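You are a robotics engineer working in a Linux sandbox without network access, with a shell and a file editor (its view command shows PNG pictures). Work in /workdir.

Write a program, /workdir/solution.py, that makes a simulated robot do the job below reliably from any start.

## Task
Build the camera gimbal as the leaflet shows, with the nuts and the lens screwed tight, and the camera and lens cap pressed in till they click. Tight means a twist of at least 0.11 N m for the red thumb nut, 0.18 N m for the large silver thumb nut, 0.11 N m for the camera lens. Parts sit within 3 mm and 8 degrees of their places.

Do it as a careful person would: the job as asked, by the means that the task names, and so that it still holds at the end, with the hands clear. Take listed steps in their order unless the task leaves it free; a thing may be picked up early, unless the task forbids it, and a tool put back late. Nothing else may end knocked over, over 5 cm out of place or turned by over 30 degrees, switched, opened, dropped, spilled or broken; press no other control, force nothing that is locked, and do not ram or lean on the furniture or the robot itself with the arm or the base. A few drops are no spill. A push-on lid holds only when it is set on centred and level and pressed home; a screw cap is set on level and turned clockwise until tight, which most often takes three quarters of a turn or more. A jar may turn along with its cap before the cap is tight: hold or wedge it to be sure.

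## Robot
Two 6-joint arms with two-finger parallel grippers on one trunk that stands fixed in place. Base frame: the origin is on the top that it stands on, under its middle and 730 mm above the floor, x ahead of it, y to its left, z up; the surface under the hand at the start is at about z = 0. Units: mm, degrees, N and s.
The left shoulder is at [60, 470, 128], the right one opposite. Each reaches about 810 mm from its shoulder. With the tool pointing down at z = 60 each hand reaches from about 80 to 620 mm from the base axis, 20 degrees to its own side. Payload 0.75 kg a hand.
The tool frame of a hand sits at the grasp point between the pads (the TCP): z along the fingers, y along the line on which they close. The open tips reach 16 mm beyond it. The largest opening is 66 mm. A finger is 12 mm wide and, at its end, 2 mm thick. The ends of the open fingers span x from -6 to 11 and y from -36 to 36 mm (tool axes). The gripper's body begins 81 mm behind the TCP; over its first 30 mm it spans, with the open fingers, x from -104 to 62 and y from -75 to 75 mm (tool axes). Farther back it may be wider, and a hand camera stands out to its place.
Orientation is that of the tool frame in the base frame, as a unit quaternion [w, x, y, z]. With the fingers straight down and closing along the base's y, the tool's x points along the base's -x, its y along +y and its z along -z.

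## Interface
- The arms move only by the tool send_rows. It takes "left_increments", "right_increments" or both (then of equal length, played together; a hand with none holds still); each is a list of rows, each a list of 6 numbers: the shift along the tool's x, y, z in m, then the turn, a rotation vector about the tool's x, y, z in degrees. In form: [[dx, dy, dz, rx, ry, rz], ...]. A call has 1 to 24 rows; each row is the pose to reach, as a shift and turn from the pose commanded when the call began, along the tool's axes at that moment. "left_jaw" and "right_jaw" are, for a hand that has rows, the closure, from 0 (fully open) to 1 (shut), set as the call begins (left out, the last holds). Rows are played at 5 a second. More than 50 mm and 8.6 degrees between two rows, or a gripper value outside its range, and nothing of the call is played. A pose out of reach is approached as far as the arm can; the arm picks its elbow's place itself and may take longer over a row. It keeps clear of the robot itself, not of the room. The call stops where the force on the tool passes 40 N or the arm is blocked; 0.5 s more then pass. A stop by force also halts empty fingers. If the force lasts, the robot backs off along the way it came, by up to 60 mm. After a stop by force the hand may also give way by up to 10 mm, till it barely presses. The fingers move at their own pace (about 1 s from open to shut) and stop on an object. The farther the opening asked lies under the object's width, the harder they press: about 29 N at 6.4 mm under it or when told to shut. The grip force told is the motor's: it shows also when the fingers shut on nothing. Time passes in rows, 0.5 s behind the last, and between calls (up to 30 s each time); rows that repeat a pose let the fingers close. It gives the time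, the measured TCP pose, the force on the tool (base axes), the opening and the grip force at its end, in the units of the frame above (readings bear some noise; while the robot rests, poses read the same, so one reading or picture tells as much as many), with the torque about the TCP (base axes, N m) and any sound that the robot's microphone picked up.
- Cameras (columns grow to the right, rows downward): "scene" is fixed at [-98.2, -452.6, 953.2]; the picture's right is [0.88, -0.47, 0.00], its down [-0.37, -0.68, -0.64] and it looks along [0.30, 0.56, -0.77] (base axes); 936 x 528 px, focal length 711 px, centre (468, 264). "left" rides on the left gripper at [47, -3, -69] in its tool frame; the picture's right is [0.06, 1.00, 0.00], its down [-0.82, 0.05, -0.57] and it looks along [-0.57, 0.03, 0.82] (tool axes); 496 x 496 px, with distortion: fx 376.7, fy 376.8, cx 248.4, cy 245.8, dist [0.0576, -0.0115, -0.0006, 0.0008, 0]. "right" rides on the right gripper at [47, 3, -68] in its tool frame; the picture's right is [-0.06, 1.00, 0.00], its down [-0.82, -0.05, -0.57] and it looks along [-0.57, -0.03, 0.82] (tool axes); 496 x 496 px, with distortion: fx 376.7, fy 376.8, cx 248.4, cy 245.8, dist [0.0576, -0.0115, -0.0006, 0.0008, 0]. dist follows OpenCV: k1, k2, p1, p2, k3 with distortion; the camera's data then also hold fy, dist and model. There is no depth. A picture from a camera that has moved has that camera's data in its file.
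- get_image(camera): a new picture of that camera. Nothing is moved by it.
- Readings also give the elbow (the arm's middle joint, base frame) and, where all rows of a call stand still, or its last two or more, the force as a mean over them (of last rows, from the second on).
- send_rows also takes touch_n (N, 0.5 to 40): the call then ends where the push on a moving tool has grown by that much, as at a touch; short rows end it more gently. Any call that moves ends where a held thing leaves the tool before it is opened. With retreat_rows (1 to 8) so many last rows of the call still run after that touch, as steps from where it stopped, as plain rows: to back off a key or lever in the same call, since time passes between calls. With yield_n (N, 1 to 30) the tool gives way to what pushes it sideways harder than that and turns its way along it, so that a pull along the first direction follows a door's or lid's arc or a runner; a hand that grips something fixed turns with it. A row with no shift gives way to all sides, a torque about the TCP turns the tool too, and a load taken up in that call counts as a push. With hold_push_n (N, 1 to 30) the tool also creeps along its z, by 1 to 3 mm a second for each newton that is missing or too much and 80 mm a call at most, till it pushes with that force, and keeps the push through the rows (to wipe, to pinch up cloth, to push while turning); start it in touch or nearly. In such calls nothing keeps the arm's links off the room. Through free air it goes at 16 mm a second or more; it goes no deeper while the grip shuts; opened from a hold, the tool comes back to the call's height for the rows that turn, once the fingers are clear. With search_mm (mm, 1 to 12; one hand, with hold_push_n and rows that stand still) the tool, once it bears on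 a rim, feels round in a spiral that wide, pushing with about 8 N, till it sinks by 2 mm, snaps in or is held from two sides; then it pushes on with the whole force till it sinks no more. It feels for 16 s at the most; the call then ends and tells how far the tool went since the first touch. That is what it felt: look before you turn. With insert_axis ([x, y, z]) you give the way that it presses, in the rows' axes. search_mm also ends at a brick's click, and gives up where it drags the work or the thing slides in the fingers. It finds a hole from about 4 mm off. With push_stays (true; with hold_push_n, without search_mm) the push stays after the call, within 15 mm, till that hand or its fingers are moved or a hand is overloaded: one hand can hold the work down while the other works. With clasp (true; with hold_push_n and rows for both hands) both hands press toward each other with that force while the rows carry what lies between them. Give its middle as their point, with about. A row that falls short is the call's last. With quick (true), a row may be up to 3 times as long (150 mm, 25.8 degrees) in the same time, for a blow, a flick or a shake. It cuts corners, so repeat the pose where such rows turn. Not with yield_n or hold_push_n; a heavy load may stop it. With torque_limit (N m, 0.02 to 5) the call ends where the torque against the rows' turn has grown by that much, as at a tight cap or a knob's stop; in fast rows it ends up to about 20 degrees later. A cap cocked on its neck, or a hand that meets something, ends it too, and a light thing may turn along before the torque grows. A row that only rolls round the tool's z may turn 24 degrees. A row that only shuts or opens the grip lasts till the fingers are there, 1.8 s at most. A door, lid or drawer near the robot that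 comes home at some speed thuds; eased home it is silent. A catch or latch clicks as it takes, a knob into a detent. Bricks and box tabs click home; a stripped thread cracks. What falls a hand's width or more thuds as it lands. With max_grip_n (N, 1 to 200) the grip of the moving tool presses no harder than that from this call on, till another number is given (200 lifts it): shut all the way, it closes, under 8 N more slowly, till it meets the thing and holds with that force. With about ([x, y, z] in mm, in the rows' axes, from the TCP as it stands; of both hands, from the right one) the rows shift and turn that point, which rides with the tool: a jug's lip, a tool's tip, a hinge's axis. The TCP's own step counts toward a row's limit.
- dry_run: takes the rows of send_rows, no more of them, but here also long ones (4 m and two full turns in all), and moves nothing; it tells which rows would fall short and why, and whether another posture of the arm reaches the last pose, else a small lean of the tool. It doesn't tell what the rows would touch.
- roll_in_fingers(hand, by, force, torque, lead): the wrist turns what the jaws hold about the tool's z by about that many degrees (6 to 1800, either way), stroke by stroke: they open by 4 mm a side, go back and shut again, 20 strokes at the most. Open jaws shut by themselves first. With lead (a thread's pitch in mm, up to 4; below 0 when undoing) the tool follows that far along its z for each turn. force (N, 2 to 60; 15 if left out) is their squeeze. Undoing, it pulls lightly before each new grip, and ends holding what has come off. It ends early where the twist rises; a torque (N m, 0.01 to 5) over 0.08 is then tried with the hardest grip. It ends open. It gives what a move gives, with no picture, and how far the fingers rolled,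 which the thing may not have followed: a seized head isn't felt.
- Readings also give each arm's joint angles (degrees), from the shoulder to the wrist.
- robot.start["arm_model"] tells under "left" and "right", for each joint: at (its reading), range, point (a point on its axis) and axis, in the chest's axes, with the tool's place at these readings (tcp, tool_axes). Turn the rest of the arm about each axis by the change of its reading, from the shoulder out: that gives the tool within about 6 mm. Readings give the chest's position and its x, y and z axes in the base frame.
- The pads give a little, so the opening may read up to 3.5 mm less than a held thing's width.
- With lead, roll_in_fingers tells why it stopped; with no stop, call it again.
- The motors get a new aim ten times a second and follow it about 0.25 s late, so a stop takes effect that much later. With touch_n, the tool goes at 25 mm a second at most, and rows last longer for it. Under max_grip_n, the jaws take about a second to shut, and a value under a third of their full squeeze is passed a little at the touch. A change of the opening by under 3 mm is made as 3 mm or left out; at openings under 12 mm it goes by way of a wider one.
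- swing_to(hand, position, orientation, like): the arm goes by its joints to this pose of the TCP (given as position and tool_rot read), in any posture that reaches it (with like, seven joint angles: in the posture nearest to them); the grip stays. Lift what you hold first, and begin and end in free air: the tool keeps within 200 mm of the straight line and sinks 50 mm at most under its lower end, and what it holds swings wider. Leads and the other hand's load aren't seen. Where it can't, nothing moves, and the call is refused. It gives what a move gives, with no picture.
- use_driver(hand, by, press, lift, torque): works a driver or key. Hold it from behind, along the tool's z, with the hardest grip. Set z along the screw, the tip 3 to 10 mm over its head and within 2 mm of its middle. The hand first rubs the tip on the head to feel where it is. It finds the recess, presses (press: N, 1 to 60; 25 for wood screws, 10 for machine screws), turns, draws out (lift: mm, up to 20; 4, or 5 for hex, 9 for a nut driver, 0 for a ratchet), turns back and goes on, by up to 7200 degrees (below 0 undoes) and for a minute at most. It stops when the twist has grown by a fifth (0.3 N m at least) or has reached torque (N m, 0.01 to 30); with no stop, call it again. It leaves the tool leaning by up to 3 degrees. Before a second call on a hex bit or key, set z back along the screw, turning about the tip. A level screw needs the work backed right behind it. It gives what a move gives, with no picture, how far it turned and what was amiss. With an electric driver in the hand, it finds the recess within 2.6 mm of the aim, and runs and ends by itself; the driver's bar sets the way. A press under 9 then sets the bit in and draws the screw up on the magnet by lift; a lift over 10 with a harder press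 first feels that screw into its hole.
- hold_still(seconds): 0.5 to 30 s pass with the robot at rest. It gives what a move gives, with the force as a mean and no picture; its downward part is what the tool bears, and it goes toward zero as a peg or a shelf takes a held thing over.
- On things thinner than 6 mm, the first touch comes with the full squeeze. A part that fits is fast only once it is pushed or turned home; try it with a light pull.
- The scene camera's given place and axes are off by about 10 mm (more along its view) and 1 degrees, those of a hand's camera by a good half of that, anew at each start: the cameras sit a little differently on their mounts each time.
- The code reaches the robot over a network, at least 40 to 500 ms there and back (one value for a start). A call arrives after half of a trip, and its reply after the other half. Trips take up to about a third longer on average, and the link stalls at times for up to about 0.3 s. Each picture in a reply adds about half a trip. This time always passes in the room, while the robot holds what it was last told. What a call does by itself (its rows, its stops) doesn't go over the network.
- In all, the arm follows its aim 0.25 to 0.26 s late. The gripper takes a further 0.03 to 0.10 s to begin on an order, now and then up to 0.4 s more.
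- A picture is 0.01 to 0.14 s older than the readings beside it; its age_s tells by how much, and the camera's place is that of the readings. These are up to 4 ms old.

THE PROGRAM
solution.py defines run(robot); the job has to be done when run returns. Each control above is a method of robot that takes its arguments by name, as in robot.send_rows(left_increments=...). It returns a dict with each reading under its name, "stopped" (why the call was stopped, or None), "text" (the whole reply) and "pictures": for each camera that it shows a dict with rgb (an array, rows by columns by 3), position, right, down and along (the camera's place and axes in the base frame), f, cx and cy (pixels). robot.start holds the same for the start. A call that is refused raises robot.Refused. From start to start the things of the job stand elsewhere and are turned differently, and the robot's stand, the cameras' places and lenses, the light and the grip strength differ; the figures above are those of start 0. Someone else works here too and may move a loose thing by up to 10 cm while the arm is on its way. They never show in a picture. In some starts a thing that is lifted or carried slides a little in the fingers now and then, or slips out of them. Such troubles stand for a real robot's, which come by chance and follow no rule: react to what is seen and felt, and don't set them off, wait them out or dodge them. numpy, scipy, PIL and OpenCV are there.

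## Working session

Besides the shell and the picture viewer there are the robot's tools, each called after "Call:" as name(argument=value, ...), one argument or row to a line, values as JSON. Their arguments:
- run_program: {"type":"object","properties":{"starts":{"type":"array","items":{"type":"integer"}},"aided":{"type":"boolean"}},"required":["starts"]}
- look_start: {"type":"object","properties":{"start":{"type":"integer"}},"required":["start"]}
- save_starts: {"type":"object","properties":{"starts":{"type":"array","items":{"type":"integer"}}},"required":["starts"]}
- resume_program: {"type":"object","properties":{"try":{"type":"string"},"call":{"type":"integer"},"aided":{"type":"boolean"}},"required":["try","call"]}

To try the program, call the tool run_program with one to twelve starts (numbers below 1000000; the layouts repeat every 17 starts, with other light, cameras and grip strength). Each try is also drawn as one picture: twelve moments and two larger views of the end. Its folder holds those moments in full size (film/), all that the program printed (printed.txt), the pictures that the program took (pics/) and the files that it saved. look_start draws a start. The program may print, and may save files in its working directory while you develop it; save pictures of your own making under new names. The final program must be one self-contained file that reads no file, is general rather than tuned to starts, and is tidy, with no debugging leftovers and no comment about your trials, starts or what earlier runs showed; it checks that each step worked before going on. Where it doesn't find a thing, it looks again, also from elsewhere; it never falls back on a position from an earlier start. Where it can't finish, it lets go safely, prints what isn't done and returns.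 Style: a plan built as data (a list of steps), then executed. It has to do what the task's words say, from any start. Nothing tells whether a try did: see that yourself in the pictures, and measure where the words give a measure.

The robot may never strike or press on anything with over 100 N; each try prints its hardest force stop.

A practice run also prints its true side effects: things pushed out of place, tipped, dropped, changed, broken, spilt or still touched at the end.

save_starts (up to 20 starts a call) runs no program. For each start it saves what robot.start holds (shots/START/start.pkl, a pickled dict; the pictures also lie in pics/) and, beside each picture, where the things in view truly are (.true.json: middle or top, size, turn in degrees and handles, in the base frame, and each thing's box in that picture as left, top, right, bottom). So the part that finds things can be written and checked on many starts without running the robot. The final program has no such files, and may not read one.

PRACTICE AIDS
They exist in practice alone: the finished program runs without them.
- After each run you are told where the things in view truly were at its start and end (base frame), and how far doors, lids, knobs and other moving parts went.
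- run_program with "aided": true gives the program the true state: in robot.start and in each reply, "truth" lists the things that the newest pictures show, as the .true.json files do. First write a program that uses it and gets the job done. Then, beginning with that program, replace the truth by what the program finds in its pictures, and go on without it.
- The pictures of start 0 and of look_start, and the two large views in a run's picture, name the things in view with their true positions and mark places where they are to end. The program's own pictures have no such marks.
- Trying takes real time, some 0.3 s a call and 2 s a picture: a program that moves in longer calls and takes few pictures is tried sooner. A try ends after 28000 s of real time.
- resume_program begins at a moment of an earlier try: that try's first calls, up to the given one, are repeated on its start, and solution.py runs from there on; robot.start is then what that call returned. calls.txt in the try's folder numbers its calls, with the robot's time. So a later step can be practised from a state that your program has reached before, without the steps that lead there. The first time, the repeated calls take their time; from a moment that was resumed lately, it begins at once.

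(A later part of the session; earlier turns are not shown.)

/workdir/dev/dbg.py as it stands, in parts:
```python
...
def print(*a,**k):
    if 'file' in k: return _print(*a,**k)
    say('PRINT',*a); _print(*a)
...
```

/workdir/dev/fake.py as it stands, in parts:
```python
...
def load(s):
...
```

Call:
run_program(
  starts=[30,31,34,41,43,45,46,47,48,49,50],
  aided=true,
)

```text
start 30: the program ran to its end; ended at 595 s after 375 calls; force stops 0; side effects: none; picture: runs/048_start30/film.png
truly, at the start (base frame, mm): gimbal mounting plate middle [376.0, 136.0, 24.0], turned -99.0 degrees; tall blue damper middle [509.0, 167.0, 8.0], turned -159.0 degrees; short white damper middle [243.0, 99.0, 6.0], turned -46.0 degrees; tall blue damper middle [428.0, -49.0, 8.0], turned 91.0 degrees; short white damper middle [376.0, 242.0, 6.0], turned -149.0 degrees; tall blue damper middle [105.0, 242.0, 8.0], turned -121.0 degrees; short white damper middle [467.0, 140.0, 6.0], turned -159.0 degrees; tall blue damper middle [318.0, 342.0, 8.0], turned 152.0 degrees; short white damper middle [240.0, 354.0, 6.0], turned -140.0 degrees; floating plate middle [462.0, 280.0, 20.0], turned -90.0 degrees; pan motor middle [346.0, -204.0, 10.0], turned -86.0 degrees; gimbal yoke middle [296.0, -72.0, 33.0], turned 57.0 degrees; red thumb nut middle [186.0, 127.0, 6.0], turned 135.0 degrees; red thumb nut middle [193.0, 57.0, 6.0], turned -41.0 degrees; red thumb nut middle [341.0, 24.0, 6.0], turned -54.0 degrees; red thumb nut middle [159.0, 309.0, 6.0], turned 48.0 degrees
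truly, at the end (base frame, mm): gimbal mounting plate middle [285.0, 224.0, 24.0], turned 178.0 degrees; tall blue damper middle [509.0, 167.0, 8.0], turned -159.0 degrees; short white damper middle [243.0, 99.0, 6.0], turned -46.0 degrees; tall blue damper middle [428.0, -49.0, 8.0], turned 91.0 degrees; short white damper middle [451.0, 393.0, 6.0], turned -126.0 degrees; short white damper middle [467.0, 140.0, 6.0], turned -159.0 degrees; tall blue damper middle [331.0, 258.0, 14.0], turned 140.0 degrees; short white damper middle [240.0, 354.0, 6.0], turned -140.0 degrees; floating plate middle [462.0, 280.0, 20.0], turned -90.0 degrees; pan motor middle [346.0, -204.0, 10.0], turned -86.0 degrees; gimbal yoke middle [296.0, -72.0, 33.0], turned 57.0 degrees; red thumb nut middle [186.0, 127.0, 6.0], turned 135.0 degrees; red thumb nut middle [193.0, 57.0, 6.0], turned -41.0 degrees; red thumb nut middle [341.0, 24.0, 6.0], turned -54.0 degrees; red thumb nut middle [159.0, 309.0, 6.0], turned 48.0 degrees; large silver thumb nut middle [438.0, 11.0, 7.0], turned 119.0 degrees

start 31: the program ran to its end; ended at 343 s after 213 calls; force stops 0; side effects: none; picture: runs/048_start31/film.png
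truly, at the start (base frame, mm): gimbal mounting plate middle [397.0, -38.0, 24.0], turned 66.0 degrees; tall blue damper middle [167.0, 234.0, 8.0], turned 136.0 degrees; short white damper middle [288.0, -87.0, 6.0], turned 127.0 degrees; tall blue damper middle [508.0, 73.0, 8.0], turned 35.0 degrees; short white damper middle [162.0, 285.0, 6.0], turned 59.0 degrees; tall blue damper middle [266.0, 356.0, 8.0], turned 43.0 degrees; short white damper middle [260.0, 86.0, 6.0], turned 25.0 degrees; tall blue damper middle [536.0, 306.0, 8.0], turned 95.0 degrees; short white damper middle [301.0, -36.0, 6.0], turned -90.0 degrees; floating plate middle [433.0, 177.0, 20.0], turned 88.0 degrees; pan motor middle [456.0, -242.0, 10.0], turned 94.0 degrees; gimbal yoke middle [377.0, 81.0, 33.0], turned -2.0 degrees; red thumb nut middle [285.0, 129.0, 6.0], turned 130.0 degrees; red thumb nut middle [501.0, 14.0, 6.0], turned -166.0 degrees; red thumb nut middle [352.0, 236.0, 6.0], turned -152.0 degrees; large silver thumb nut middle [176.0, 85.0, 7.0], turned -148.0 degrees
truly, at the end (base frame, mm): gimbal mounting plate middle [397.0, -38.0, 24.0], turned 66.0 degrees; tall blue damper middle [167.0, 234.0, 8.0], turned 136.0 degrees; short white damper middle [288.0, -87.0, 6.0], turned 127.0 degrees; tall blue damper middle [508.0, 73.0, 8.0], turned 35.0 degrees; short white damper middle [162.0, 285.0, 6.0], turned 59.0 degrees; tall blue damper middle [266.0, 356.0, 8.0], turned 43.0 degrees; short white damper middle [260.0, 86.0, 6.0], turned 25.0 degrees; tall blue damper middle [536.0, 306.0, 8.0], turned 95.0 degrees; short white damper middle [301.0, -36.0, 6.0], turned -90.0 degrees; floating plate middle [411.0, 422.0, 20.0], turned 79.0 degrees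; pan motor middle [456.0, -242.0, 10.0], turned 94.0 degrees; gimbal yoke middle [377.0, 81.0, 33.0], turned -2.0 degrees; red thumb nut middle [285.0, 129.0, 6.0], turned 130.0 degrees; red thumb nut middle [352.0, 236.0, 6.0], turned -152.0 degrees; large silver thumb nut middle [176.0, 85.0, 7.0], turned -148.0 degrees; survey camera middle [165.0, -142.0, 22.0], turned 175.0 degrees

start 34: the program ran to its end; ended at 2575 s after 1609 calls; force stops 0; side effects: none; picture: runs/048_start34/film.png
truly, at the start (base frame, mm): gimbal mounting plate middle [267.0, 248.0, 24.0], turned 96.0 degrees; tall blue damper middle [299.0, 5.0, 8.0], turned 125.0 degrees; short white damper middle [357.0, 322.0, 6.0], turned 93.0 degrees; tall blue damper middle [224.0, -6.0, 8.0], turned -95.0 degrees; short white damper middle [136.0, 360.0, 6.0], turned -109.0 degrees; tall blue damper middle [351.0, -31.0, 8.0], turned 71.0 degrees; short white damper middle [375.0, 134.0, 6.0], turned 172.0 degrees; tall blue damper middle [431.0, 83.0, 8.0], turned 125.0 degrees; short white damper middle [343.0, 415.0, 6.0], turned 126.0 degrees; floating plate middle [462.0, 280.0, 20.0], turned -90.0 degrees; pan motor middle [479.0, 11.0, 10.0], turned -144.0 degrees; gimbal yoke middle [360.0, -121.0, 33.0], turned 138.0 degrees; red thumb nut middle [300.0, 379.0, 6.0], turned 64.0 degrees; red thumb nut middle [400.0, 28.0, 6.0], turned -59.0 degrees; red thumb nut middle [405.0, -35.0, 6.0], turned 101.0 degrees; red thumb nut middle [468.0, 411.0, 6.0], turned -3.0 degrees
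truly, at the end (base frame, mm): gimbal mounting plate middle [247.0, 201.0, 24.0], turned 91.0 degrees; short white damper middle [210.0, 246.0, 32.0], turned 54.0 degrees; short white damper middle [284.0, 156.0, 32.0], turned -81.0 degrees; short white damper middle [213.0, 154.0, 32.0], turned 153.0 degrees; floating plate middle [247.0, 200.0, 42.0], turned 91.0 degrees; pan motor middle [247.0, 201.0, 36.0], turned -142.0 degrees; gimbal yoke middle [247.0, 200.0, 79.0], turned -88.0 degrees; red thumb nut middle [210.0, 246.0, 44.0], turned -15.0 degrees; red thumb nut middle [213.0, 154.0, 44.0], turned -96.0 degrees; red thumb nut middle [284.0, 155.0, 44.0], turned 57.0 degrees; red thumb nut middle [282.0, 247.0, 44.0], turned -70.0 degrees; survey camera middle [247.0, 200.0, 98.0], turned 92.0 degrees; camera lens middle [247.0, 200.0, 129.0], turned -149.0 degrees; lens cap middle [247.0, 200.0, 142.0], turned -91.0 degrees; propeller blade middle [355.0, -554.0, 67.0], turned 90.0 degrees; spinner cap middle [355.0, -650.0, 94.0], turned -90.0 degrees
put on the white damper 4: the left hand was stopped on its way: stopped in row 8 (left hand): the held thing left the tool; the commanded pose is now the measured one
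put on the lens: the lens is not where it was
DONE

start 41: the program ran to its end; ended at 3218 s after 1902 calls; force stops 0; side effects: none; picture: runs/048_start41/film.png
truly, at the start (base frame, mm): gimbal mounting plate middle [327.0, -53.0, 24.0], turned 141.0 degrees; tall blue damper middle [132.0, -138.0, 8.0], turned 156.0 degrees; short white damper middle [186.0, -57.0, 6.0], turned -101.0 degrees; tall blue damper middle [306.0, 222.0, 8.0], turned -102.0 degrees; short white damper middle [159.0, 21.0, 6.0], turned -18.0 degrees; tall blue damper middle [135.0, 120.0, 8.0], turned -76.0 degrees; short white damper middle [308.0, 125.0, 6.0], turned 131.0 degrees; tall blue damper middle [138.0, 338.0, 8.0], turned 15.0 degrees; short white damper middle [229.0, 185.0, 6.0], turned -175.0 degrees; floating plate middle [416.0, 229.0, 20.0], turned -87.0 degrees; pan motor middle [133.0, -214.0, 10.0], turned 50.0 degrees; gimbal yoke middle [301.0, -374.0, 33.0], turned -89.0 degrees; red thumb nut middle [188.0, 370.0, 6.0], turned 83.0 degrees; red thumb nut middle [256.0, 335.0, 6.0], turned -153.0 degrees; red thumb nut middle [115.0, 193.0, 6.0], turned 71.0 degrees; red thumb nut middle [340.0, 77.0, 6.0], turned 23.0 degrees
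truly, at the end (base frame, mm): gimbal mounting plate middle [362.0, 363.0, 24.0], turned 156.0 degrees; tall blue damper middle [306.0, 348.0, 14.0], turned -87.0 degrees; short white damper middle [389.0, 312.0, 32.0], turned 115.0 degrees; tall blue damper middle [389.0, 311.0, 14.0], turned 42.0 degrees; short white damper middle [306.0, 348.0, 32.0], turned -130.0 degrees; floating plate middle [362.0, 363.0, 42.0], turned 156.0 degrees; pan motor middle [361.0, 363.0, 36.0], turned 85.0 degrees; gimbal yoke middle [362.0, 363.0, 79.0], turned 156.0 degrees; red thumb nut middle [419.0, 377.0, 44.0], turned 81.0 degrees; red thumb nut middle [306.0, 349.0, 44.0], turned -171.0 degrees; red thumb nut middle [390.0, 311.0, 44.0], turned 168.0 degrees; red thumb nut middle [335.0, 414.0, 44.0], turned 48.0 degrees; large silver thumb nut middle [362.0, 363.0, 58.0], turned 82.0 degrees; survey camera middle [362.0, 363.0, 98.0], turned 157.0 degrees; camera lens middle [362.0, 363.0, 129.0], turned 78.0 degrees; lens cap middle [361.0, 363.0, 143.0], turned -135.0 degrees
set out the mounting plate: the floating plate could not be lifted
put on the blue damper 2: parts have been moved
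put on the pan motor: the right hand was stopped on its way: stopped in row 8 (right hand): the held thing left the tool; the commanded pose is now the measured one
DONE

start 43: the program ran to its end; ended at 3151 s after 1758 calls; force stops 0; side effects: gb nut3 is still touched; picture: runs/048_start43/film.png
truly, at the start (base frame, mm): gimbal mounting plate middle [360.0, 180.0, 24.0], turned -90.0 degrees; tall blue damper middle [269.0, 201.0, 8.0], turned 144.0 degrees; short white damper middle [362.0, 72.0, 6.0], turned 68.0 degrees; tall blue damper middle [407.0, 288.0, 8.0], turned 145.0 degrees; short white damper middle [246.0, 162.0, 6.0], turned -78.0 degrees; tall blue damper middle [176.0, 534.0, 8.0], turned 41.0 degrees; short white damper middle [241.0, 329.0, 6.0], turned 92.0 degrees; tall blue damper middle [185.0, 258.0, 8.0], turned 167.0 degrees; short white damper middle [388.0, 355.0, 6.0], turned -12.0 degrees; floating plate middle [433.0, 540.0, 20.0], turned 51.0 degrees; pan motor middle [275.0, -2.0, 10.0], turned 8.0 degrees; gimbal yoke middle [202.0, 70.0, 33.0], turned -17.0 degrees; red thumb nut middle [288.0, 279.0, 6.0], turned 96.0 degrees; red thumb nut middle [246.0, 279.0, 6.0], turned 119.0 degrees; red thumb nut middle [434.0, 86.0, 6.0], turned -174.0 degrees; red thumb nut middle [193.0, 447.0, 6.0], turned -83.0 degrees
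truly, at the end (base frame, mm): gimbal mounting plate middle [326.0, 349.0, 24.0], turned -111.0 degrees; short white damper middle [343.0, 294.0, 32.0], turned 48.0 degrees; short white damper middle [309.0, 405.0, 32.0], turned -90.0 degrees; short white damper middle [375.0, 379.0, 32.0], turned 34.0 degrees; floating plate middle [325.0, 349.0, 42.0], turned 69.0 degrees; pan motor middle [275.0, -2.0, 10.0], turned 8.0 degrees; gimbal yoke middle [202.0, 70.0, 33.0], turned -17.0 degrees; red thumb nut middle [308.0, 405.0, 44.0], turned 33.0 degrees; red thumb nut middle [376.0, 380.0, 44.0], turned 100.0 degrees; red thumb nut middle [276.0, 319.0, 44.0], turned 164.0 degrees; red thumb nut middle [336.0, 292.0, 66.0], turned 57.0 degrees; large silver thumb nut middle [234.0, -201.0, 7.0], turned 23.0 degrees; survey camera middle [389.0, -5.0, 22.0], turned 85.0 degrees; camera lens middle [207.0, -89.0, 15.0], turned 93.0 degrees; lens cap middle [447.0, -126.0, 6.0], turned -154.0 degrees; spinner cap middle [355.0, -550.0, 94.0], turned -90.0 degrees
put on the red thumb nut 4: the fingers missed the red thumb nut
put on the red thumb nut 4: the fingers missed the red thumb nut
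put on the red thumb nut 4: the fingers missed the red thumb nut
put on the red thumb nut 4: the fingers missed the red thumb nut
put on the red thumb nut 4: the fingers missed the red thumb nut
put on the red thumb nut 4: the red thumb nut 4 won't go on
put on the red thumb nut 4: the gimbal is not where it was
put on the red thumb nut 4: the red thumb nut 4 won't go on
GAVE UP put on the red thumb nut 4

start 45: the program ran to its end; ended at 2777 s after 1702 calls; force stops 0; side effects: none; picture: runs/048_start45/film.png
truly, at the start (base frame, mm): gimbal mounting plate middle [403.0, 173.0, 24.0], turned 94.0 degrees; tall blue damper middle [122.0, 83.0, 8.0], turned -24.0 degrees; short white damper middle [436.0, 455.0, 6.0], turned -169.0 degrees; tall blue damper middle [224.0, 356.0, 8.0], turned 128.0 degrees; short white damper middle [268.0, 207.0, 6.0], turned -30.0 degrees; tall blue damper middle [276.0, 260.0, 8.0], turned 132.0 degrees; short white damper middle [245.0, 127.0, 6.0], turned 100.0 degrees; tall blue damper middle [156.0, 172.0, 8.0], turned 159.0 degrees; short white damper middle [199.0, 216.0, 6.0], turned -72.0 degrees; floating plate middle [407.0, 365.0, 20.0], turned -95.0 degrees; pan motor middle [133.0, -78.0, 10.0], turned 108.0 degrees; gimbal yoke middle [76.0, 159.0, 33.0], turned 162.0 degrees; red thumb nut middle [300.0, 157.0, 6.0], turned -81.0 degrees; red thumb nut middle [121.0, 4.0, 6.0], turned 119.0 degrees; red thumb nut middle [231.0, 271.0, 6.0], turned -5.0 degrees; large silver thumb nut middle [213.0, -274.0, 7.0], turned 153.0 degrees
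truly, at the end (base frame, mm): gimbal mounting plate middle [339.0, 458.0, 24.0], turned 120.0 degrees; tall blue damper middle [330.0, 401.0, 14.0], turned 148.0 degrees; short white damper middle [286.0, 480.0, 32.0], turned 18.0 degrees; short white damper middle [331.0, 400.0, 32.0], turned -24.0 degrees; floating plate middle [340.0, 458.0, 42.0], turned -60.0 degrees; pan motor middle [340.0, 458.0, 36.0], turned 148.0 degrees; gimbal yoke middle [340.0, 458.0, 79.0], turned -61.0 degrees; red thumb nut middle [285.0, 480.0, 44.0], turned -60.0 degrees; red thumb nut middle [393.0, 436.0, 44.0], turned -92.0 degrees; red thumb nut middle [331.0, 400.0, 44.0], turned -67.0 degrees; red thumb nut middle [348.0, 516.0, 44.0], turned 27.0 degrees; survey camera middle [340.0, 458.0, 98.0], turned 119.0 degrees; lens cap middle [340.0, 458.0, 142.0], turned -114.0 degrees; propeller blade middle [305.0, -504.0, 67.0], turned 90.0 degrees; spinner cap middle [305.0, -600.0, 94.0], turned -90.0 degrees; hub plate middle [305.0, -600.0, 80.0], turned -90.0 degrees
put on the red thumb nut 3: the red thumb nut 3 won't go on
put on the camera: the camera has shifted in the fingers
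DONE

start 46: the program ran to its end; ended at 2545 s after 1591 calls; force stops 0; side effects: none; picture: runs/048_start46/film.png
truly, at the start (base frame, mm): gimbal mounting plate middle [447.0, 9.0, 24.0], turned 4.0 degrees; tall blue damper middle [508.0, 378.0, 8.0], turned 32.0 degrees; short white damper middle [303.0, 196.0, 6.0], turned -88.0 degrees; tall blue damper middle [415.0, 120.0, 8.0], turned -43.0 degrees; short white damper middle [222.0, 501.0, 6.0], turned 73.0 degrees; tall blue damper middle [252.0, 291.0, 8.0], turned 176.0 degrees; short white damper middle [332.0, 140.0, 6.0], turned 123.0 degrees; tall blue damper middle [231.0, 105.0, 8.0], turned -171.0 degrees; short white damper middle [310.0, 444.0, 6.0], turned 23.0 degrees; floating plate middle [395.0, 269.0, 20.0], turned -79.0 degrees; pan motor middle [300.0, -11.0, 10.0], turned 155.0 degrees; gimbal yoke middle [240.0, -108.0, 33.0], turned 127.0 degrees; red thumb nut middle [189.0, 126.0, 6.0], turned -114.0 degrees; red thumb nut middle [200.0, 350.0, 6.0], turned -29.0 degrees; red thumb nut middle [179.0, 171.0, 6.0], turned -169.0 degrees; red thumb nut middle [261.0, 339.0, 6.0], turned 33.0 degrees
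truly, at the end (base frame, mm): gimbal mounting plate middle [363.0, 389.0, 24.0], turned 96.0 degrees; tall blue damper middle [331.0, 340.0, 14.0], turned 3.0 degrees; short white damper middle [322.0, 431.0, 32.0], turned -51.0 degrees; tall blue damper middle [403.0, 347.0, 14.0], turned -28.0 degrees; short white damper middle [403.0, 347.0, 32.0], turned 41.0 degrees; short white damper middle [331.0, 340.0, 32.0], turned 143.0 degrees; floating plate middle [362.0, 389.0, 42.0], turned -84.0 degrees; pan motor middle [362.0, 389.0, 36.0], turned -139.0 degrees; gimbal yoke middle [362.0, 389.0, 79.0], turned -84.0 degrees; red thumb nut middle [394.0, 438.0, 44.0], turned -77.0 degrees; red thumb nut middle [403.0, 347.0, 44.0], turned 18.0 degrees; red thumb nut middle [322.0, 431.0, 44.0], turned -141.0 degrees; red thumb nut middle [331.0, 339.0, 44.0], turned 5.0 degrees; large silver thumb nut middle [362.0, 389.0, 58.0], turned -167.0 degrees; survey camera middle [362.0, 389.0, 98.0], turned -84.0 degrees; camera lens middle [362.0, 389.0, 129.0], turned -179.0 degrees
DONE

start 47: the program ran to its end; ended at 3335 s after 1724 calls; force stops 0; side effects: none; picture: runs/048_start47/film.png
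truly, at the start (base frame, mm): gimbal mounting plate middle [376.0, 136.0, 24.0], turned -99.0 degrees; tall blue damper middle [509.0, 167.0, 8.0], turned -159.0 degrees; short white damper middle [243.0, 99.0, 6.0], turned -46.0 degrees; tall blue damper middle [428.0, -49.0, 8.0], turned 91.0 degrees; short white damper middle [376.0, 242.0, 6.0], turned -149.0 degrees; tall blue damper middle [105.0, 242.0, 8.0], turned -121.0 degrees; short white damper middle [467.0, 140.0, 6.0], turned -159.0 degrees; tall blue damper middle [318.0, 342.0, 8.0], turned 152.0 degrees; short white damper middle [240.0, 354.0, 6.0], turned -140.0 degrees; floating plate middle [462.0, 280.0, 20.0], turned -90.0 degrees; pan motor middle [346.0, -204.0, 10.0], turned -86.0 degrees; gimbal yoke middle [296.0, -72.0, 33.0], turned 57.0 degrees; red thumb nut middle [186.0, 127.0, 6.0], turned 135.0 degrees; red thumb nut middle [193.0, 57.0, 6.0], turned -41.0 degrees; red thumb nut middle [341.0, 24.0, 6.0], turned -54.0 degrees; red thumb nut middle [159.0, 309.0, 6.0], turned 48.0 degrees
truly, at the end (base frame, mm): gimbal mounting plate middle [276.0, 235.0, 24.0], turned -124.0 degrees; tall blue damper middle [220.0, 218.0, 14.0], turned 157.0 degrees; short white damper middle [331.0, 252.0, 32.0], turned -20.0 degrees; tall blue damper middle [279.0, 177.0, 14.0], turned 127.0 degrees; short white damper middle [272.0, 293.0, 32.0], turned -144.0 degrees; short white damper middle [279.0, 177.0, 32.0], turned -124.0 degrees; short white damper middle [220.0, 218.0, 32.0], turned -165.0 degrees; floating plate middle [276.0, 234.0, 42.0], turned -124.0 degrees; pan motor middle [276.0, 234.0, 36.0], turned -10.0 degrees; gimbal yoke middle [276.0, 234.0, 79.0], turned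 55.0 degrees; red thumb nut middle [272.0, 293.0, 44.0], turned 135.0 degrees; red thumb nut middle [331.0, 253.0, 44.0], turned -29.0 degrees; red thumb nut middle [279.0, 177.0, 44.0], turned -50.0 degrees; red thumb nut middle [220.0, 217.0, 44.0], turned 101.0 degrees; survey camera middle [276.0, 234.0, 98.0], turned -124.0 degrees; camera lens middle [276.0, 234.0, 129.0], turned 131.0 degrees
DONE

start 48: the program ran to its end; ended at 2901 s after 1614 calls; force stops 0; side effects: none; picture: runs/048_start48/film.png
truly, at the start (base frame, mm): gimbal mounting plate middle [397.0, -38.0, 24.0], turned 66.0 degrees; tall blue damper middle [167.0, 234.0, 8.0], turned 136.0 degrees; short white damper middle [288.0, -87.0, 6.0], turned 127.0 degrees; tall blue damper middle [508.0, 72.0, 8.0], turned 35.0 degrees; short white damper middle [162.0, 285.0, 6.0], turned 59.0 degrees; tall blue damper middle [266.0, 356.0, 8.0], turned 43.0 degrees; short white damper middle [260.0, 86.0, 6.0], turned 25.0 degrees; tall blue damper middle [537.0, 306.0, 8.0], turned 95.0 degrees; short white damper middle [301.0, -36.0, 6.0], turned -90.0 degrees; floating plate middle [433.0, 177.0, 20.0], turned 88.0 degrees; pan motor middle [456.0, -242.0, 10.0], turned 93.0 degrees; gimbal yoke middle [377.0, 81.0, 33.0], turned -2.0 degrees; red thumb nut middle [285.0, 129.0, 6.0], turned 130.0 degrees; red thumb nut middle [501.0, 14.0, 6.0], turned -166.0 degrees; red thumb nut middle [353.0, 236.0, 6.0], turned -153.0 degrees; red thumb nut middle [73.0, 137.0, 6.0], turned 9.0 degrees
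truly, at the end (base frame, mm): gimbal mounting plate middle [373.0, 371.0, 24.0], turned 55.0 degrees; short white damper middle [377.0, 313.0, 32.0], turned -168.0 degrees; short white damper middle [428.0, 388.0, 32.0], turned -175.0 degrees; short white damper middle [370.0, 428.0, 32.0], turned 80.0 degrees; short white damper middle [318.0, 353.0, 32.0], turned -53.0 degrees; floating plate middle [373.0, 371.0, 42.0], turned 55.0 degrees; pan motor middle [373.0, 371.0, 36.0], turned 169.0 degrees; gimbal yoke middle [373.0, 371.0, 79.0], turned 55.0 degrees; red thumb nut middle [429.0, 388.0, 44.0], turned 151.0 degrees; red thumb nut middle [377.0, 312.0, 44.0], turned -79.0 degrees; red thumb nut middle [370.0, 429.0, 44.0], turned -150.0 degrees; red thumb nut middle [317.0, 353.0, 44.0], turned 107.0 degrees; survey camera middle [373.0, 371.0, 98.0], turned -125.0 degrees; camera lens middle [373.0, 371.0, 129.0], turned 157.0 degrees; lens cap middle [373.0, 371.0, 142.0], turned 54.0 degrees; propeller blade middle [355.0, -604.0, 67.0], turned 90.0 degrees
DONE

start 49: the program ran to its end; ended at 2922 s after 1780 calls; force stops 0; side effects: none; picture: runs/048_start49/film.png
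truly, at the start (base frame, mm): gimbal mounting plate middle [128.0, 267.0, 24.0], turned -92.0 degrees; tall blue damper middle [451.0, 131.0, 8.0], turned 7.0 degrees; short white damper middle [301.0, 140.0, 6.0], turned 20.0 degrees; tall blue damper middle [128.0, 22.0, 8.0], turned -112.0 degrees; short white damper middle [436.0, 54.0, 6.0], turned -77.0 degrees; tall blue damper middle [102.0, 85.0, 8.0], turned 17.0 degrees; short white damper middle [414.0, 216.0, 6.0], turned 147.0 degrees; tall blue damper middle [172.0, 394.0, 8.0], turned -27.0 degrees; short white damper middle [320.0, 451.0, 6.0], turned -120.0 degrees; floating plate middle [439.0, 357.0, 20.0], turned -52.0 degrees; pan motor middle [354.0, -135.0, 10.0], turned -127.0 degrees; gimbal yoke middle [115.0, -132.0, 33.0], turned -84.0 degrees; red thumb nut middle [502.0, 162.0, 6.0], turned 44.0 degrees; red thumb nut middle [322.0, 78.0, 6.0], turned 20.0 degrees; red thumb nut middle [402.0, 116.0, 6.0], turned 58.0 degrees; red thumb nut middle [180.0, -24.0, 6.0], turned 20.0 degrees
truly, at the end (base frame, mm): gimbal mounting plate middle [278.0, 233.0, 24.0], turned 11.0 degrees; short white damper middle [240.0, 189.0, 32.0], turned 13.0 degrees; short white damper middle [316.0, 277.0, 32.0], turned -56.0 degrees; short white damper middle [226.0, 259.0, 32.0], turned 127.0 degrees; floating plate middle [278.0, 233.0, 42.0], turned -169.0 degrees; pan motor middle [278.0, 232.0, 36.0], turned -105.0 degrees; gimbal yoke middle [278.0, 233.0, 79.0], turned 11.0 degrees; red thumb nut middle [330.0, 207.0, 44.0], turned 144.0 degrees; red thumb nut middle [240.0, 189.0, 44.0], turned -20.0 degrees; red thumb nut middle [225.0, 259.0, 44.0], turned 19.0 degrees; red thumb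 nut middle [316.0, 278.0, 44.0], turned 76.0 degrees; survey camera middle [278.0, 233.0, 98.0], turned 11.0 degrees; camera lens middle [278.0, 233.0, 129.0], turned 121.0 degrees; lens cap middle [278.0, 233.0, 142.0], turned 130.0 degrees; propeller blade middle [355.0, -604.0, 67.0], turned 90.0 degrees; cracked propeller blade middle [264.0, -518.0, 5.0], turned -87.0 degrees
put on the camera: the left hand was stopped on its way: stopped in row 7 (left hand): the held thing left the tool; the commanded pose is now the measured one
DONE

start 50: the program ran to its end; ended at 3025 s after 1793 calls; force stops 0; side effects: none; picture: runs/048_start50/film.png
truly, at the start (base frame, mm): gimbal mounting plate middle [339.0, 42.0, 24.0], turned -106.0 degrees; tall blue damper middle [147.0, -6.0, 8.0], turned 16.0 degrees; short white damper middle [287.0, 267.0, 6.0], turned -33.0 degrees; tall blue damper middle [278.0, -70.0, 8.0], turned -67.0 degrees; short white damper middle [123.0, 87.0, 6.0], turned 161.0 degrees; tall blue damper middle [294.0, 366.0, 8.0], turned 3.0 degrees; short white damper middle [181.0, 126.0, 6.0], turned -116.0 degrees; tall blue damper middle [205.0, 86.0, 8.0], turned -163.0 degrees; short white damper middle [347.0, 288.0, 6.0], turned -42.0 degrees; floating plate middle [458.0, 235.0, 20.0], turned -92.0 degrees; pan motor middle [318.0, -217.0, 10.0], turned 153.0 degrees; gimbal yoke middle [413.0, -173.0, 33.0], turned 151.0 degrees; red thumb nut middle [262.0, 186.0, 6.0], turned 157.0 degrees; red thumb nut middle [221.0, 266.0, 6.0], turned 147.0 degrees; red thumb nut middle [447.0, 17.0, 6.0], turned 54.0 degrees; red thumb nut middle [359.0, 150.0, 6.0], turned -64.0 degrees
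truly, at the end (base frame, mm): gimbal mounting plate middle [379.0, 374.0, 24.0], turned -160.0 degrees; tall blue damper middle [324.0, 392.0, 14.0], turned -159.0 degrees; short white damper middle [434.0, 356.0, 32.0], turned -14.0 degrees; tall blue damper middle [348.0, 325.0, 14.0], turned -30.0 degrees; short white damper middle [348.0, 325.0, 32.0], turned -98.0 degrees; short white damper middle [324.0, 392.0, 32.0], turned -66.0 degrees; tall blue damper middle [434.0, 356.0, 14.0], turned -118.0 degrees; short white damper middle [410.0, 423.0, 32.0], turned -9.0 degrees; floating plate middle [379.0, 374.0, 42.0], turned -160.0 degrees; pan motor middle [378.0, 374.0, 36.0], turned -133.0 degrees; gimbal yoke middle [379.0, 374.0, 79.0], turned -161.0 degrees; red thumb nut middle [410.0, 423.0, 44.0], turned 174.0 degrees; red thumb nut middle [434.0, 355.0, 44.0], turned 144.0 degrees; red thumb nut middle [348.0, 324.0, 44.0], turned 53.0 degrees; red thumb nut middle [323.0, 392.0, 44.0], turned -61.0 degrees; large silver thumb nut middle [379.0, 374.0, 58.0], turned 105.0 degrees
set out the mounting plate: the floating plate could not be lifted
put on the camera: the camera has shifted in the fingers
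put on the camera: the left hand was stopped on its way: stopped in row 5 (left hand): the held thing left the tool; the commanded pose is now the measured one
DONE
```

```bash
cd /workdir; awk '/STEP put on the red thumb nut 4/{f=1} f' runs/048_start43/log.txt | grep -v "  dry \|settle [1-5] \|CHECKPOINT" | cut -c1-200 | sed 's/  */ /g' | head -90
```

```text
[818 1502s] STEP put on the red thumb nut 4
[822 1510s] fit spot q 0.87 n 83 at [195.35 448.51 -0. ] moved [ 0.33 0.08 -0. ] [-0. -0. -0.]
[843 1533s] settle 20 [ 0.23 0.23 16.38]
[844 1535s] PRINT put on the red thumb nut 4: the fingers missed the red thumb nut
[853 1548s] found red thumb nut [195. 448. 6.] yaw -0 true [([193.0, 447.0, 6.0], -83.0, 0, [0.0, 12.0])]
[853 1548s] search done red thumb nut True 4
[857 1554s] fit spot q 0.89 n 83 at [195.44 448.56 -0. ] moved [ 0.36 0.61 -0. ] [-0. -0. -0.]
[857 1554s] way up? red thumb nut [([193.0, 447.0, 6.0], -83.0, 0, [0.0, 12.0])]
[857 1554s] fit check_way_up q 0.89 n 83 at [195.44 448.56 -0. ] moved [-0. 0. -0.] [-0. -0. -0.]
[857 1554s] colour check_way_up red thumb nut 0.63 [ 1.13 -0.04 -1.66]
[857 1554s] fit check_way_up q 0.52 n 133 at [195.43 448.55 -0. ] moved [-0.01 -0.02 0. ] [-0. -0. -0.]
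[857 1554s] colour check_way_up red thumb nut/2 0.62 [ 1.12 -0.04 -1.68]
[878 1579s] settle 20 [-1.3 1.05 19.47]
[879 1581s] PRINT put on the red thumb nut 4: the fingers missed the red thumb nut
[888 1592s] found red thumb nut [195. 449. 6.] yaw -0 true [([193.0, 447.0, 6.0], -83.0, 0, [0.0, 12.0])]
[888 1592s] search done red thumb nut True 4
[898 1600s] fit spot q 0.90 n 83 at [195.18 448.41 -0. ] moved [-0.05 -0.29 -0. ] [-0. -0. -0.]
[898 1600s] way up? red thumb nut [([193.0, 447.0, 6.0], -83.0, 0, [0.0, 12.0])]
[898 1600s] fit check_way_up q 0.90 n 83 at [195.17 448.41 -0. ] moved [-0. -0. -0.] [-0. -0. -0.]
[898 1600s] colour check_way_up red thumb nut 0.55 [ 1.11 -0.03 -1.6 ]
[898 1600s] fit check_way_up q 0.52 n 134 at [195.16 448.42 -0. ] moved [-0.02 0.01 -0. ] [-0. -0. -0.]
[898 1600s] colour check_way_up red thumb nut/2 0.54 [ 1.1 -0.03 -1.61]
[919 1625s] settle 20 [-2.2 0.43 23.72]
[920 1626s] PRINT put on the red thumb nut 4: the fingers missed the red thumb nut
[929 1639s] found red thumb nut [195. 449. 6.] yaw -0 true [([193.0, 447.0, 6.0], -83.0, 0, [0.0, 12.0])]
[929 1639s] search done red thumb nut True 4
[933 1647s] fit spot q 0.90 n 83 at [195.11 448.54 -0. ] moved [-0.28 -0.04 -0. ] [-0. -0. -0.]
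[933 1647s] way up? red thumb nut [([193.0, 447.0, 6.0], -83.0, 0, [0.0, 12.0])]
[933 1647s] fit check_way_up q 0.90 n 83 at [195.11 448.54 -0. ] moved [-0. -0. -0.] [-0. -0. -0.]
[933 1647s] colour check_way_up red thumb nut 0.53 [ 1.11 -0.03 -1.58]
[933 1647s] fit check_way_up q 0.48 n 134 at [195.16 448.56 -0. ] moved [ 0.04 0.02 -0. ] [-0. -0. -0.]
[933 1647s] colour check_way_up red thumb nut/2 0.53 [ 1.1 -0.03 -1.59]
[954 1672s] settle 20 [-4.59 1.13 26.06]
[955 1674s] PRINT put on the red thumb nut 4: the fingers missed the red thumb nut
[964 1685s] found red thumb nut [195. 449. 6.] yaw -0 true [([193.0, 447.0, 6.0], -83.0, 0, [0.0, 12.0])]
[964 1685s] search done red thumb nut True 4
[968 1691s] fit spot q 0.90 n 83 at [195.42 448.41 -0. ] moved [ 0.47 -0.18 -0. ] [-0. -0. -0.]
[968 1691s] way up? red thumb nut [([193.0, 447.0, 6.0], -83.0, 0, [0.0, 12.0])]
[968 1691s] fit check_way_up q 0.90 n 83 at [195.42 448.42 -0. ] moved [-0. 0. -0.] [-0. -0. -0.]
[968 1691s] colour check_way_up red thumb nut 0.61 [ 1.12 -0.04 -1.66]
[968 1691s] fit check_way_up q 0.48 n 133 at [195.46 448.45 -0. ] moved [ 0.04 0.04 -0. ] [-0. -0. -0.]
[968 1691s] colour check_way_up red thumb nut/2 0.61 [ 1.12 -0.04 -1.67]
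[989 1716s] settle 20 [-7.37 0.87 27.27]
[990 1718s] PRINT put on the red thumb nut 4: the fingers missed the red thumb nut
[999 1731s] found red thumb nut [195. 448. 6.] yaw 0 true [([193.0, 447.0, 6.0], -83.0, 0, [0.0, 12.0])]
[999 1731s] search done red thumb nut True 4
[1029 1754s] fit spot q 0.92 n 78 at [195.7 448.63 -0. ] moved [ 0.69 0.78 -0. ] [-0. -0. -0.]
[1029 1754s] way up? red thumb nut [([193.0, 447.0, 6.0], -83.0, 0, [0.0, 12.0])]
[1029 1754s] fit check_way_up q 0.92 n 78 at [195.69 448.63 -0. ] moved [-0. -0. -0.] [-0. -0. -0.]
[1029 1754s] colour check_way_up red thumb nut 0.52 [ 1.15 -0.01 -1.42]
[1029 1754s] fit check_way_up q 0.58 n 126 at [195.91 448.59 -0. ] moved [ 0.22 -0.05 -0. ] [ 0. -0. 0.]
[1029 1754s] colour check_way_up red thumb nut/2 0.65 [ 1.19 -0.01 -1.44]
[1050 1793s] settle 20 [-7.3 1.76 2.52]
[1052 1796s] picked red thumb nut by left lean -15 at [196. 449.] tcp [189.12 448.01 56.89] tilt 17.2 q6 10 w 17.1 Fz -2.8 Mz 0.02 part [190.45 447.16 34.88]
[1065 1820s] feel_down True 9 tcp [279.94 166.89 22.86] tilt 23.4 q6 31 w 16.8 Fz 5.45 Mz -0.02 part [276.12 166.56 1.12]
[1068 1823s] fit spot q 0.91 n 80 at [276.54 165.21 -0. ] moved [ 0.42 -1.36 -0. ] [-0. 0. -0.]
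[1068 1823s] colour spot red thumb nut 1.04 [ 1.22 -0.06 -1.97]
[1068 1823s] way up? red thumb nut [([274.0, 164.0, 6.0], -146.0, 0, [0.0, 12.0])]
[1068 1823s] fit check_way_up q 0.91 n 80 at [276.54 165.21 -0. ] moved [-0. -0. -0.] [-0. 0. -0.]
[1068 1823s] colour check_way_up red thumb nut 1.04 [ 1.22 -0.06 -1.97]
[1068 1823s] fit check_way_up q 0.60 n 129 at [276.4 165.12 -0. ] moved [-0.14 -0.09 -0. ] [-0. 0. -0.]
[1068 1823s] colour check_way_up red thumb nut/2 1.16 [ 1.26 -0.06 -2.01]
[1068 1823s] put down
[1072 1828s] fit spot q 0.89 n 84 at [276.41 165.22 -0. ] moved [-0.13 0.02 -0. ] [ 0. -0. -0.]
[1072 1828s] colour spot red thumb nut 0.84 [ 1.17 -0.07 -1.77]
[1072 1828s] way up? red thumb nut [([274.0, 164.0, 6.0], -146.0, 0, [0.0, 12.0])]
[1072 1828s] fit check_way_up q 0.89 n 84 at [276.41 165.22 -0. ] moved [-0. 0. -0.] [ 0. -0. -0.]
[1072 1828s] colour check_way_up red thumb nut 0.84 [ 1.17 -0.07 -1.77]
[1072 1828s] fit check_way_up q 0.51 n 135 at [276.88 165.28 -0. ] moved [ 0.47 0.06 -0. ] [ 0. -0. -0.]
[1072 1828s] colour check_way_up red thumb nut/2 0.88 [ 1.18 -0.07 -1.79]
[1093 1868s] settle 20 [-4.2 0.78 0.41]
[1095 1872s] picked red thumb nut by left lean 0 at [276. 165.] tcp [268.72 166.56 52.31] tilt 2.3 q6 -59 w 18.2 Fz -3.5 Mz 0.02 part [272.09 167.13 32.94]
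[1098 1875s] HOLD red thumb nut q 0.56 [-1.5 -0.1 2.2 0.4 -0.2 0. ] w 18.2 est [382.1 311.3 93.6] true [([380.0, 309.0, 94.0], -143.0, 1, [88.0, 100.0])]
[1098 1875s] fit check_hold q 0.54 n 64 at [382.15 311.29 87.57] moved [ 0.21 -0.02 -0.01] [ 0. 0. -0.]
[1098 1875s] fit spot q 0.70 n 422 at [383.67 310.75 -0. ] moved [ 0.03 -0.56 -0. ] [ 0. -0. -0.1]
[1098 1875s] fit find_axis q 0.64 n 88 at [383.3 311.45 0. ] moved [-0.37 0.69 0. ] [-0. -0. -0.]
[1119 1915s] settle 20 [-3.29 1.06 0.43]
[1120 1917s] dip 4.4 went 2.2 tcp [372.87 312.04 66.62] tilt 3.3 q6 -34 w 18.2 Fz -0.4 Mz 0.02 part [376.07 312.78 47.18]
[1121 1918s] dip 2.2 went 1.0 tcp [368.87 311.68 65.61] tilt 4.5 q6 -33 w 18.2 Fz 0.2 Mz 0.01 part [371.67 312.42 46.11]
[1122 1924s] wiggle tcp [369.32 311.56 65.45] tilt 4.5 q6 -33 w 18.2 Fz 0.9 Mz 0.01 part [372.13 312.41 45.96]
[1123 1926s] dip 2.2 went 0.4 tcp [365.08 311.68 65.1 ] tilt 5.7 q6 -33 w 18.2 Fz 0.5 Mz -0.01 part [367.53 312.65 45.56]
[1124 1932s] wiggle tcp [365.78 311.47 64.1 ] tilt 5.8 q6 -33 w 18.2 Fz -0.3 Mz -0.03 part [368.19 312.46 44.56]
[1125 1933s] dip 2.2 went -0.0 tcp [362.12 311.5 64.14] tilt 6.9 q6 -33 w 18.2 Fz 0.9 Mz 0.0 part [364.18 312.57 44.56]
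[1129 1936s] HOLD red thumb nut q 0.55 [-1.7 -0. 2.5 0.3 -1.6 0. ] w 18.2 est [381. 311.3 92.7] true [([379.0, 309.0, 93.0], -143.0, 1, [87.0, 99.0])]
[1129 1936s] fit check_hold q 0.53 n 64 at [380.9 311.25 86.66] moved [ 0. -0.03 -0. ] [-0. 0. 0.]
[1129 1936s] fit spot q 0.69 n 419 at [383.76 310.77 -0. ] moved [ 0.09 0.01 -0. ] [0. 0. 0.]
[1129 1936s] fit find_axis q 0.64 n 88 at [383.86 311.79 0. ] moved [0.1 1.03 0. ] [-0. -0. -0.]
[1150 1976s] settle 20 [-4.01 0.52 0.97]
[1151 1978s] dip 5.0 went 2.7 tcp [372.44 311.85 66.65] tilt 3.7 q6 -34 w 18.2 Fz 0.4 Mz 0.01 part [375.56 312.69 47.2 ]
[1152 1980s] dip 2.2 went 2.0 tcp [368.28 311.9 64.66] tilt 5.1 q6 -34 w 18.2 Fz -1.5 Mz 0.0 part [370.92 312.86 45.15]
```

```bash
cd /workdir && python3 - <<'E'
import pickle,numpy as np
np.set_printoptions(suppress=True,precision=2,linewidth=220)
L=pickle.load(open('runs/048_start43/sends.pkl','rb'))
for r in L:
    if 815<=r[0]<=858 or 1096<=r[0]<=1104 or 1118<=r[0]<=1126: print(r[0],r[2],(r[3]-r[2]),np.array(r[4]),r[8] or '')
E
grep -n "^\[8[12][0-9] " runs/048_start43/log.txt | cut -c1-260 | head -20; sed -n '820,826p' runs/048_start43/calls.txt | cut -c1-250
```

```text
815 [ -31.32   -2.43  126.48   -3.21   54.99 -141.08] [-0.09  0.82  0.32  0.14 -0.02 -0.26] [ 0.7 -0.6  0.2] 
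816 [ -31.32   -2.43  126.48   -3.21   54.99 -141.08] [-0.12  0.82  0.31  0.12 -0.24 -0.18] [ 1.85 -1.25  0.45] 
817 [ -31.41   -8.32  120.92   -3.11   65.25 -141.21] [ 0.02  1.36  1.06 -0.06 -0.32 -0.03] [-0.2  0.  -3.1] 
821 [ -7.46 -36.01 155.04  -3.3   60.29   0.78] [-0.46  0.62 -0.03  0.14 -0.08 -0.48] [3.  0.2 0.9] 
823 [ -7.43 -27.04 159.84  -3.49  47.74   0.84] [-0.06 -4.13 -2.09  0.2   5.76 -0.07] [0.1 0.8 2.8] 
824 [ -7.5  -27.41 159.61  -3.29  47.61   0.77] [ 0.11 -3.82 -1.76  0.    5.74  0.23] [ 0.4  0.  -0.1] 
825 [ -7.58 -27.42 159.61  -3.29  47.61   1.  ] [ 0.12 -3.8  -1.72  0.    5.56 -0.19] [ 1.6 -0.7  1.5] 
826 [ -7.59 -27.42 159.61  -3.29  47.61   0.81] [ 0.2  -3.79 -1.68 -0.    5.51  0.08] [ 1.2 -0.5  0.7] 
827 [ -7.58 -27.42 159.61  -3.29  47.61   0.89] [ 0.23 -3.78 -1.63 -0.    5.46  0.04] [ 0.6 -0.1  1.9] 
828 [ -7.57 -27.42 159.61  -3.29  47.61   0.93] [ 0.22 -3.79 -1.61 -0.    5.44 -0.  ] [ 0.6 -0.9  1.6] 
829 [ -7.57 -27.42 159.61  -3.29  47.61   0.93] [ 0.21 -3.77 -1.57 -0.    5.39 -0.  ] [0.8 0.2 0.7] 
830 [ -7.57 -27.42 159.61  -3.29  47.61   0.93] [-0.08 -3.64 -1.57  0.13  5.37 -0.37] [ 0.1 -1.   1.6] 
831 [ -7.65 -27.41 159.6   -3.16  47.61   0.56] [-0.01 -3.65 -1.54 -0.    5.35 -0.  ] [0.7 0.1 0.9] 
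832 [ -7.66 -27.41 159.6   -3.16  47.61   0.56] [-0.01 -3.66 -1.52 -0.    5.33 -0.  ] [-0.4 -0.5  1.3] 
833 [ -7.66 -27.42 159.6   -3.16  47.61   0.55] [-0.01 -3.66 -1.49 -0.    5.31 -0.  ] [-0.4 -0.2  1.3] 
834 [ -7.67 -27.42 159.6   -3.16  47.61   0.55] [ 0.04 -3.67 -1.46 -0.    5.29  0.04] [ 0.3 -0.2  0.7] 
835 [ -7.73 -27.42 159.6   -3.16  47.61   0.59] [ 0.09 -3.68 -1.43 -0.    5.27 -0.  ] [-0.6 -0.3  1.1] 
836 [ -7.64 -27.42 159.6   -3.16  47.61   0.58] [-0.01 -3.75 -1.41  0.    5.32 -0.02] [0.3 0.5 1.6] 
837 [ -7.65 -27.42 159.6   -3.16  47.61   0.57] [ 0.   -3.73 -1.4  -0.    5.29  0.  ] [0.5 0.6 0.5] 
838 [ -7.65 -27.42 159.6   -3.16  47.61   0.57] [-0.01 -3.76 -1.38  0.    5.3  -0.01] [0.3 0.1 0.4] 
839 [ -7.65 -27.42 159.6   -3.16  47.61   0.56] [-0.   -3.74 -1.37 -0.    5.27  0.  ] [-0.1  0.   0.7] 
840 [ -7.65 -27.42 159.6   -3.16  47.61   0.56] [ 0.04 -3.74 -1.37  0.    5.27  0.04] [0.5 0.8 1.3] 
841 [ -7.73 -27.42 159.6   -3.16  47.61   0.61] [ 0.11 -3.75 -1.34 -0.    5.25 -0.  ] [ 0.4 -0.4 -0.7] 
842 [ -7.73 -27.42 159.6   -3.17  47.61   0.6 ] [ 0.11 -3.75 -1.34 -0.    5.25 -0.  ] [ 0.4 -0.6 -0.6] 
843 [ -7.73 -27.42 159.6   -3.17  47.61   0.6 ] [ 0.11 -3.75 -1.34 -0.    5.25 -0.  ] [ 0.  -0.3  0.9] 
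844 [ -7.73 -27.42 159.6   -3.17  47.61   0.6 ] [-0.18 -3.72 -1.34  0.14  5.21 -0.61] [0.12 0.51 0.85] 
845 [ -7.91 -31.49 157.96  -3.02  52.82  -0.  ] [-0.13 -1.96 -0.95  0.09  4.13 -0.24] [ 0.8  0.7 -2.8] 
846 [ -7.91 -31.49 157.96  -3.02  52.82  -0.  ] [ 0.15 -2.29 -1.02 -0.02  4.42  0.09] [ 0.33 -0.26 -2.05] 
847 [ -7.81 -41.39 149.01  -3.06  71.4    0.08] [ 0.3  -0.36 -1.51  0.17  3.38  0.52] [ 1.1 -0.1 -2.2] 
848 [ -0.06 -13.7  107.13  -0.12  85.56  -0.16] [-0.06  0.09 -0.08 -0.11  0.08 -0.05] [ 0.3 -0.5  0.2] 
849 [ -0.06 -13.7  107.13  -0.12  85.56  -0.16] [-0.06  0.27 -0.1  -0.11  0.15 -0.17] [-0.58 -0.23  0.72] 
852 [-24.85 -16.66 114.74  -3.19 102.04 -89.75] [ 0.32 -0.8  -1.39  0.04  2.3   0.63] [-2.3  2.2 -2.2] 
856 [ -7.65 -35.98 155.02  -3.3   60.27   0.78] [ 0.52 -1.29 -2.23 -0.01  4.29  0.62] [ 3.9 -0.1  1.2] 
858 [ -7.65 -27.02 159.82  -3.32  47.73   0.82] [ 0.62 -5.08 -2.54 -0.2   7.4   0.82] [-0.2 -0.4  2.6] 
1097 [-25.1    2.9  107.67  -3.43  68.78 -33.82] [-0.16  2.26 -0.35 -0.29  1.65  0.37] [-0.9 -0.7 -2.5] 
1099 [-25.13   7.35 112.2   -3.45  61.49 -33.92] [-0.09  0.29 -0.95 -0.45  2.27  0.53] [-0.2 -0.3  3.2] 
1100 [-25.1    6.62 111.93  -3.9   61.53 -33.8 ] [-0.12  0.91 -0.13 -0.24  1.44  0.31] [ 1.9 -1.1 -0.4] 
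1101 [-25.22   6.51 111.95  -3.62  61.53 -33.49] [ 0.01  1.02 -0.13 -0.22  1.15  0.22] [ 2.7  0.4 -1.6] 
1102 [-25.14   6.52 111.95  -3.84  61.53 -33.8 ] [-0.03  0.98  0.48 -0.28  0.98  0.05] [-1.7  1.5 -2.2] 
1103 [-25.25   6.48 111.96  -3.62  61.53 -33.75] [-0.07  1.08  0.26 -0.2   1.14  0.15] [ 0.2  1.  -1.8] 
1104 [-25.14   6.55 111.92  -3.82  61.53 -33.6 ] [-0.12  1.01  0.2  -0.27  0.98  0.31] [-0.8 -0.6 -1.5] 
1118 [-25.25   6.58 111.94  -3.62  61.53 -33.73] [ 0.03  0.95  0.4  -0.19  1.07  0.58] [-1.6  0.3 -1.8] 
1119 [-25.15   6.51 111.95  -3.81  61.53 -33.8 ] [ 0.08  0.99  0.31 -0.29  0.88 -0.09] [ 0.3  0.2 -2.1] 
1120 [-25.07   8.09 111.96  -4.1   62.41 -33.89] [-0.07 -0.14  0.21 -0.3   1.07  0.16] [-3.4  1.8 -0.4] 
1121 [-25.14   8.18 111.87  -4.4   63.48 -33.73] [-0.08 -0.06  0.35 -0.5   0.86  0.46] [-2.3  1.   0.2] 
1122 [-25.14   8.18 111.87  -4.4   63.48 -33.73] [-0.24  0.12  0.13 -0.17  1.04  0.27] [-1.7 -0.1  0.9] 
1123 [-25.38   8.55 111.7   -4.57  64.52 -33.46] [-0.23 -0.16  0.34 -0.11  1.    0.12] [-3.9  0.8  0.5] 
1124 [-25.38   8.55 111.7   -4.57  64.52 -33.46] [-0.24  0.15  0.14 -0.05  1.06  0.32] [ 0.4 -0.5 -0.3] 
1125 [-25.62   8.95 111.54  -4.62  65.58 -33.14] [-0.16 -0.14  0.23 -0.2   1.03  0.25] [-2.   1.5  0.9] 
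1126 [-25.13   5.09 110.68  -3.44  63.15 -33.93] [-0.28  2.02  0.13 -0.38  1.74  0.59] [-0.1 -0.2 -3. ] 
357:[814 1497s]   wrench 0.200 [0.15, 0.2, 0.22] tcp [312.51 309.9   56.63] tilt 0.3 q6 -141 w 18.5 Fz 11.3 Mz 0.22
358:[818 1502s]   fit spot q 0.67 n 532 at [311.64 310.34  -0.  ] moved [-0.91 -0.14 -0.  ] [-0.   0.  -0.8]
359:[818 1502s]   fit confirm q 0.89 n 83 at [311.68 310.07  37.44] moved [ 0.04 -0.27 -0.56] [ 0. -0. -0.]
360:[818 1502s] CHECKPOINT tighten the red thumb nut 3 cpu 90
361:[818 1502s] STEP put on the red thumb nut 4
362:[822 1510s]   fit spot q 0.87 n 83 at [195.35 448.51  -0.  ] moved [ 0.33  0.08 -0.  ] [-0. -0. -0.]
820 1504.1 s dry_run
821 1509.7 s send_rows
822 1510.0 s get_image
823 1512.2 s send_rows
824 1514.0 s send_rows
825 1515.0 s send_rows
826 1515.9 s send_rows
```

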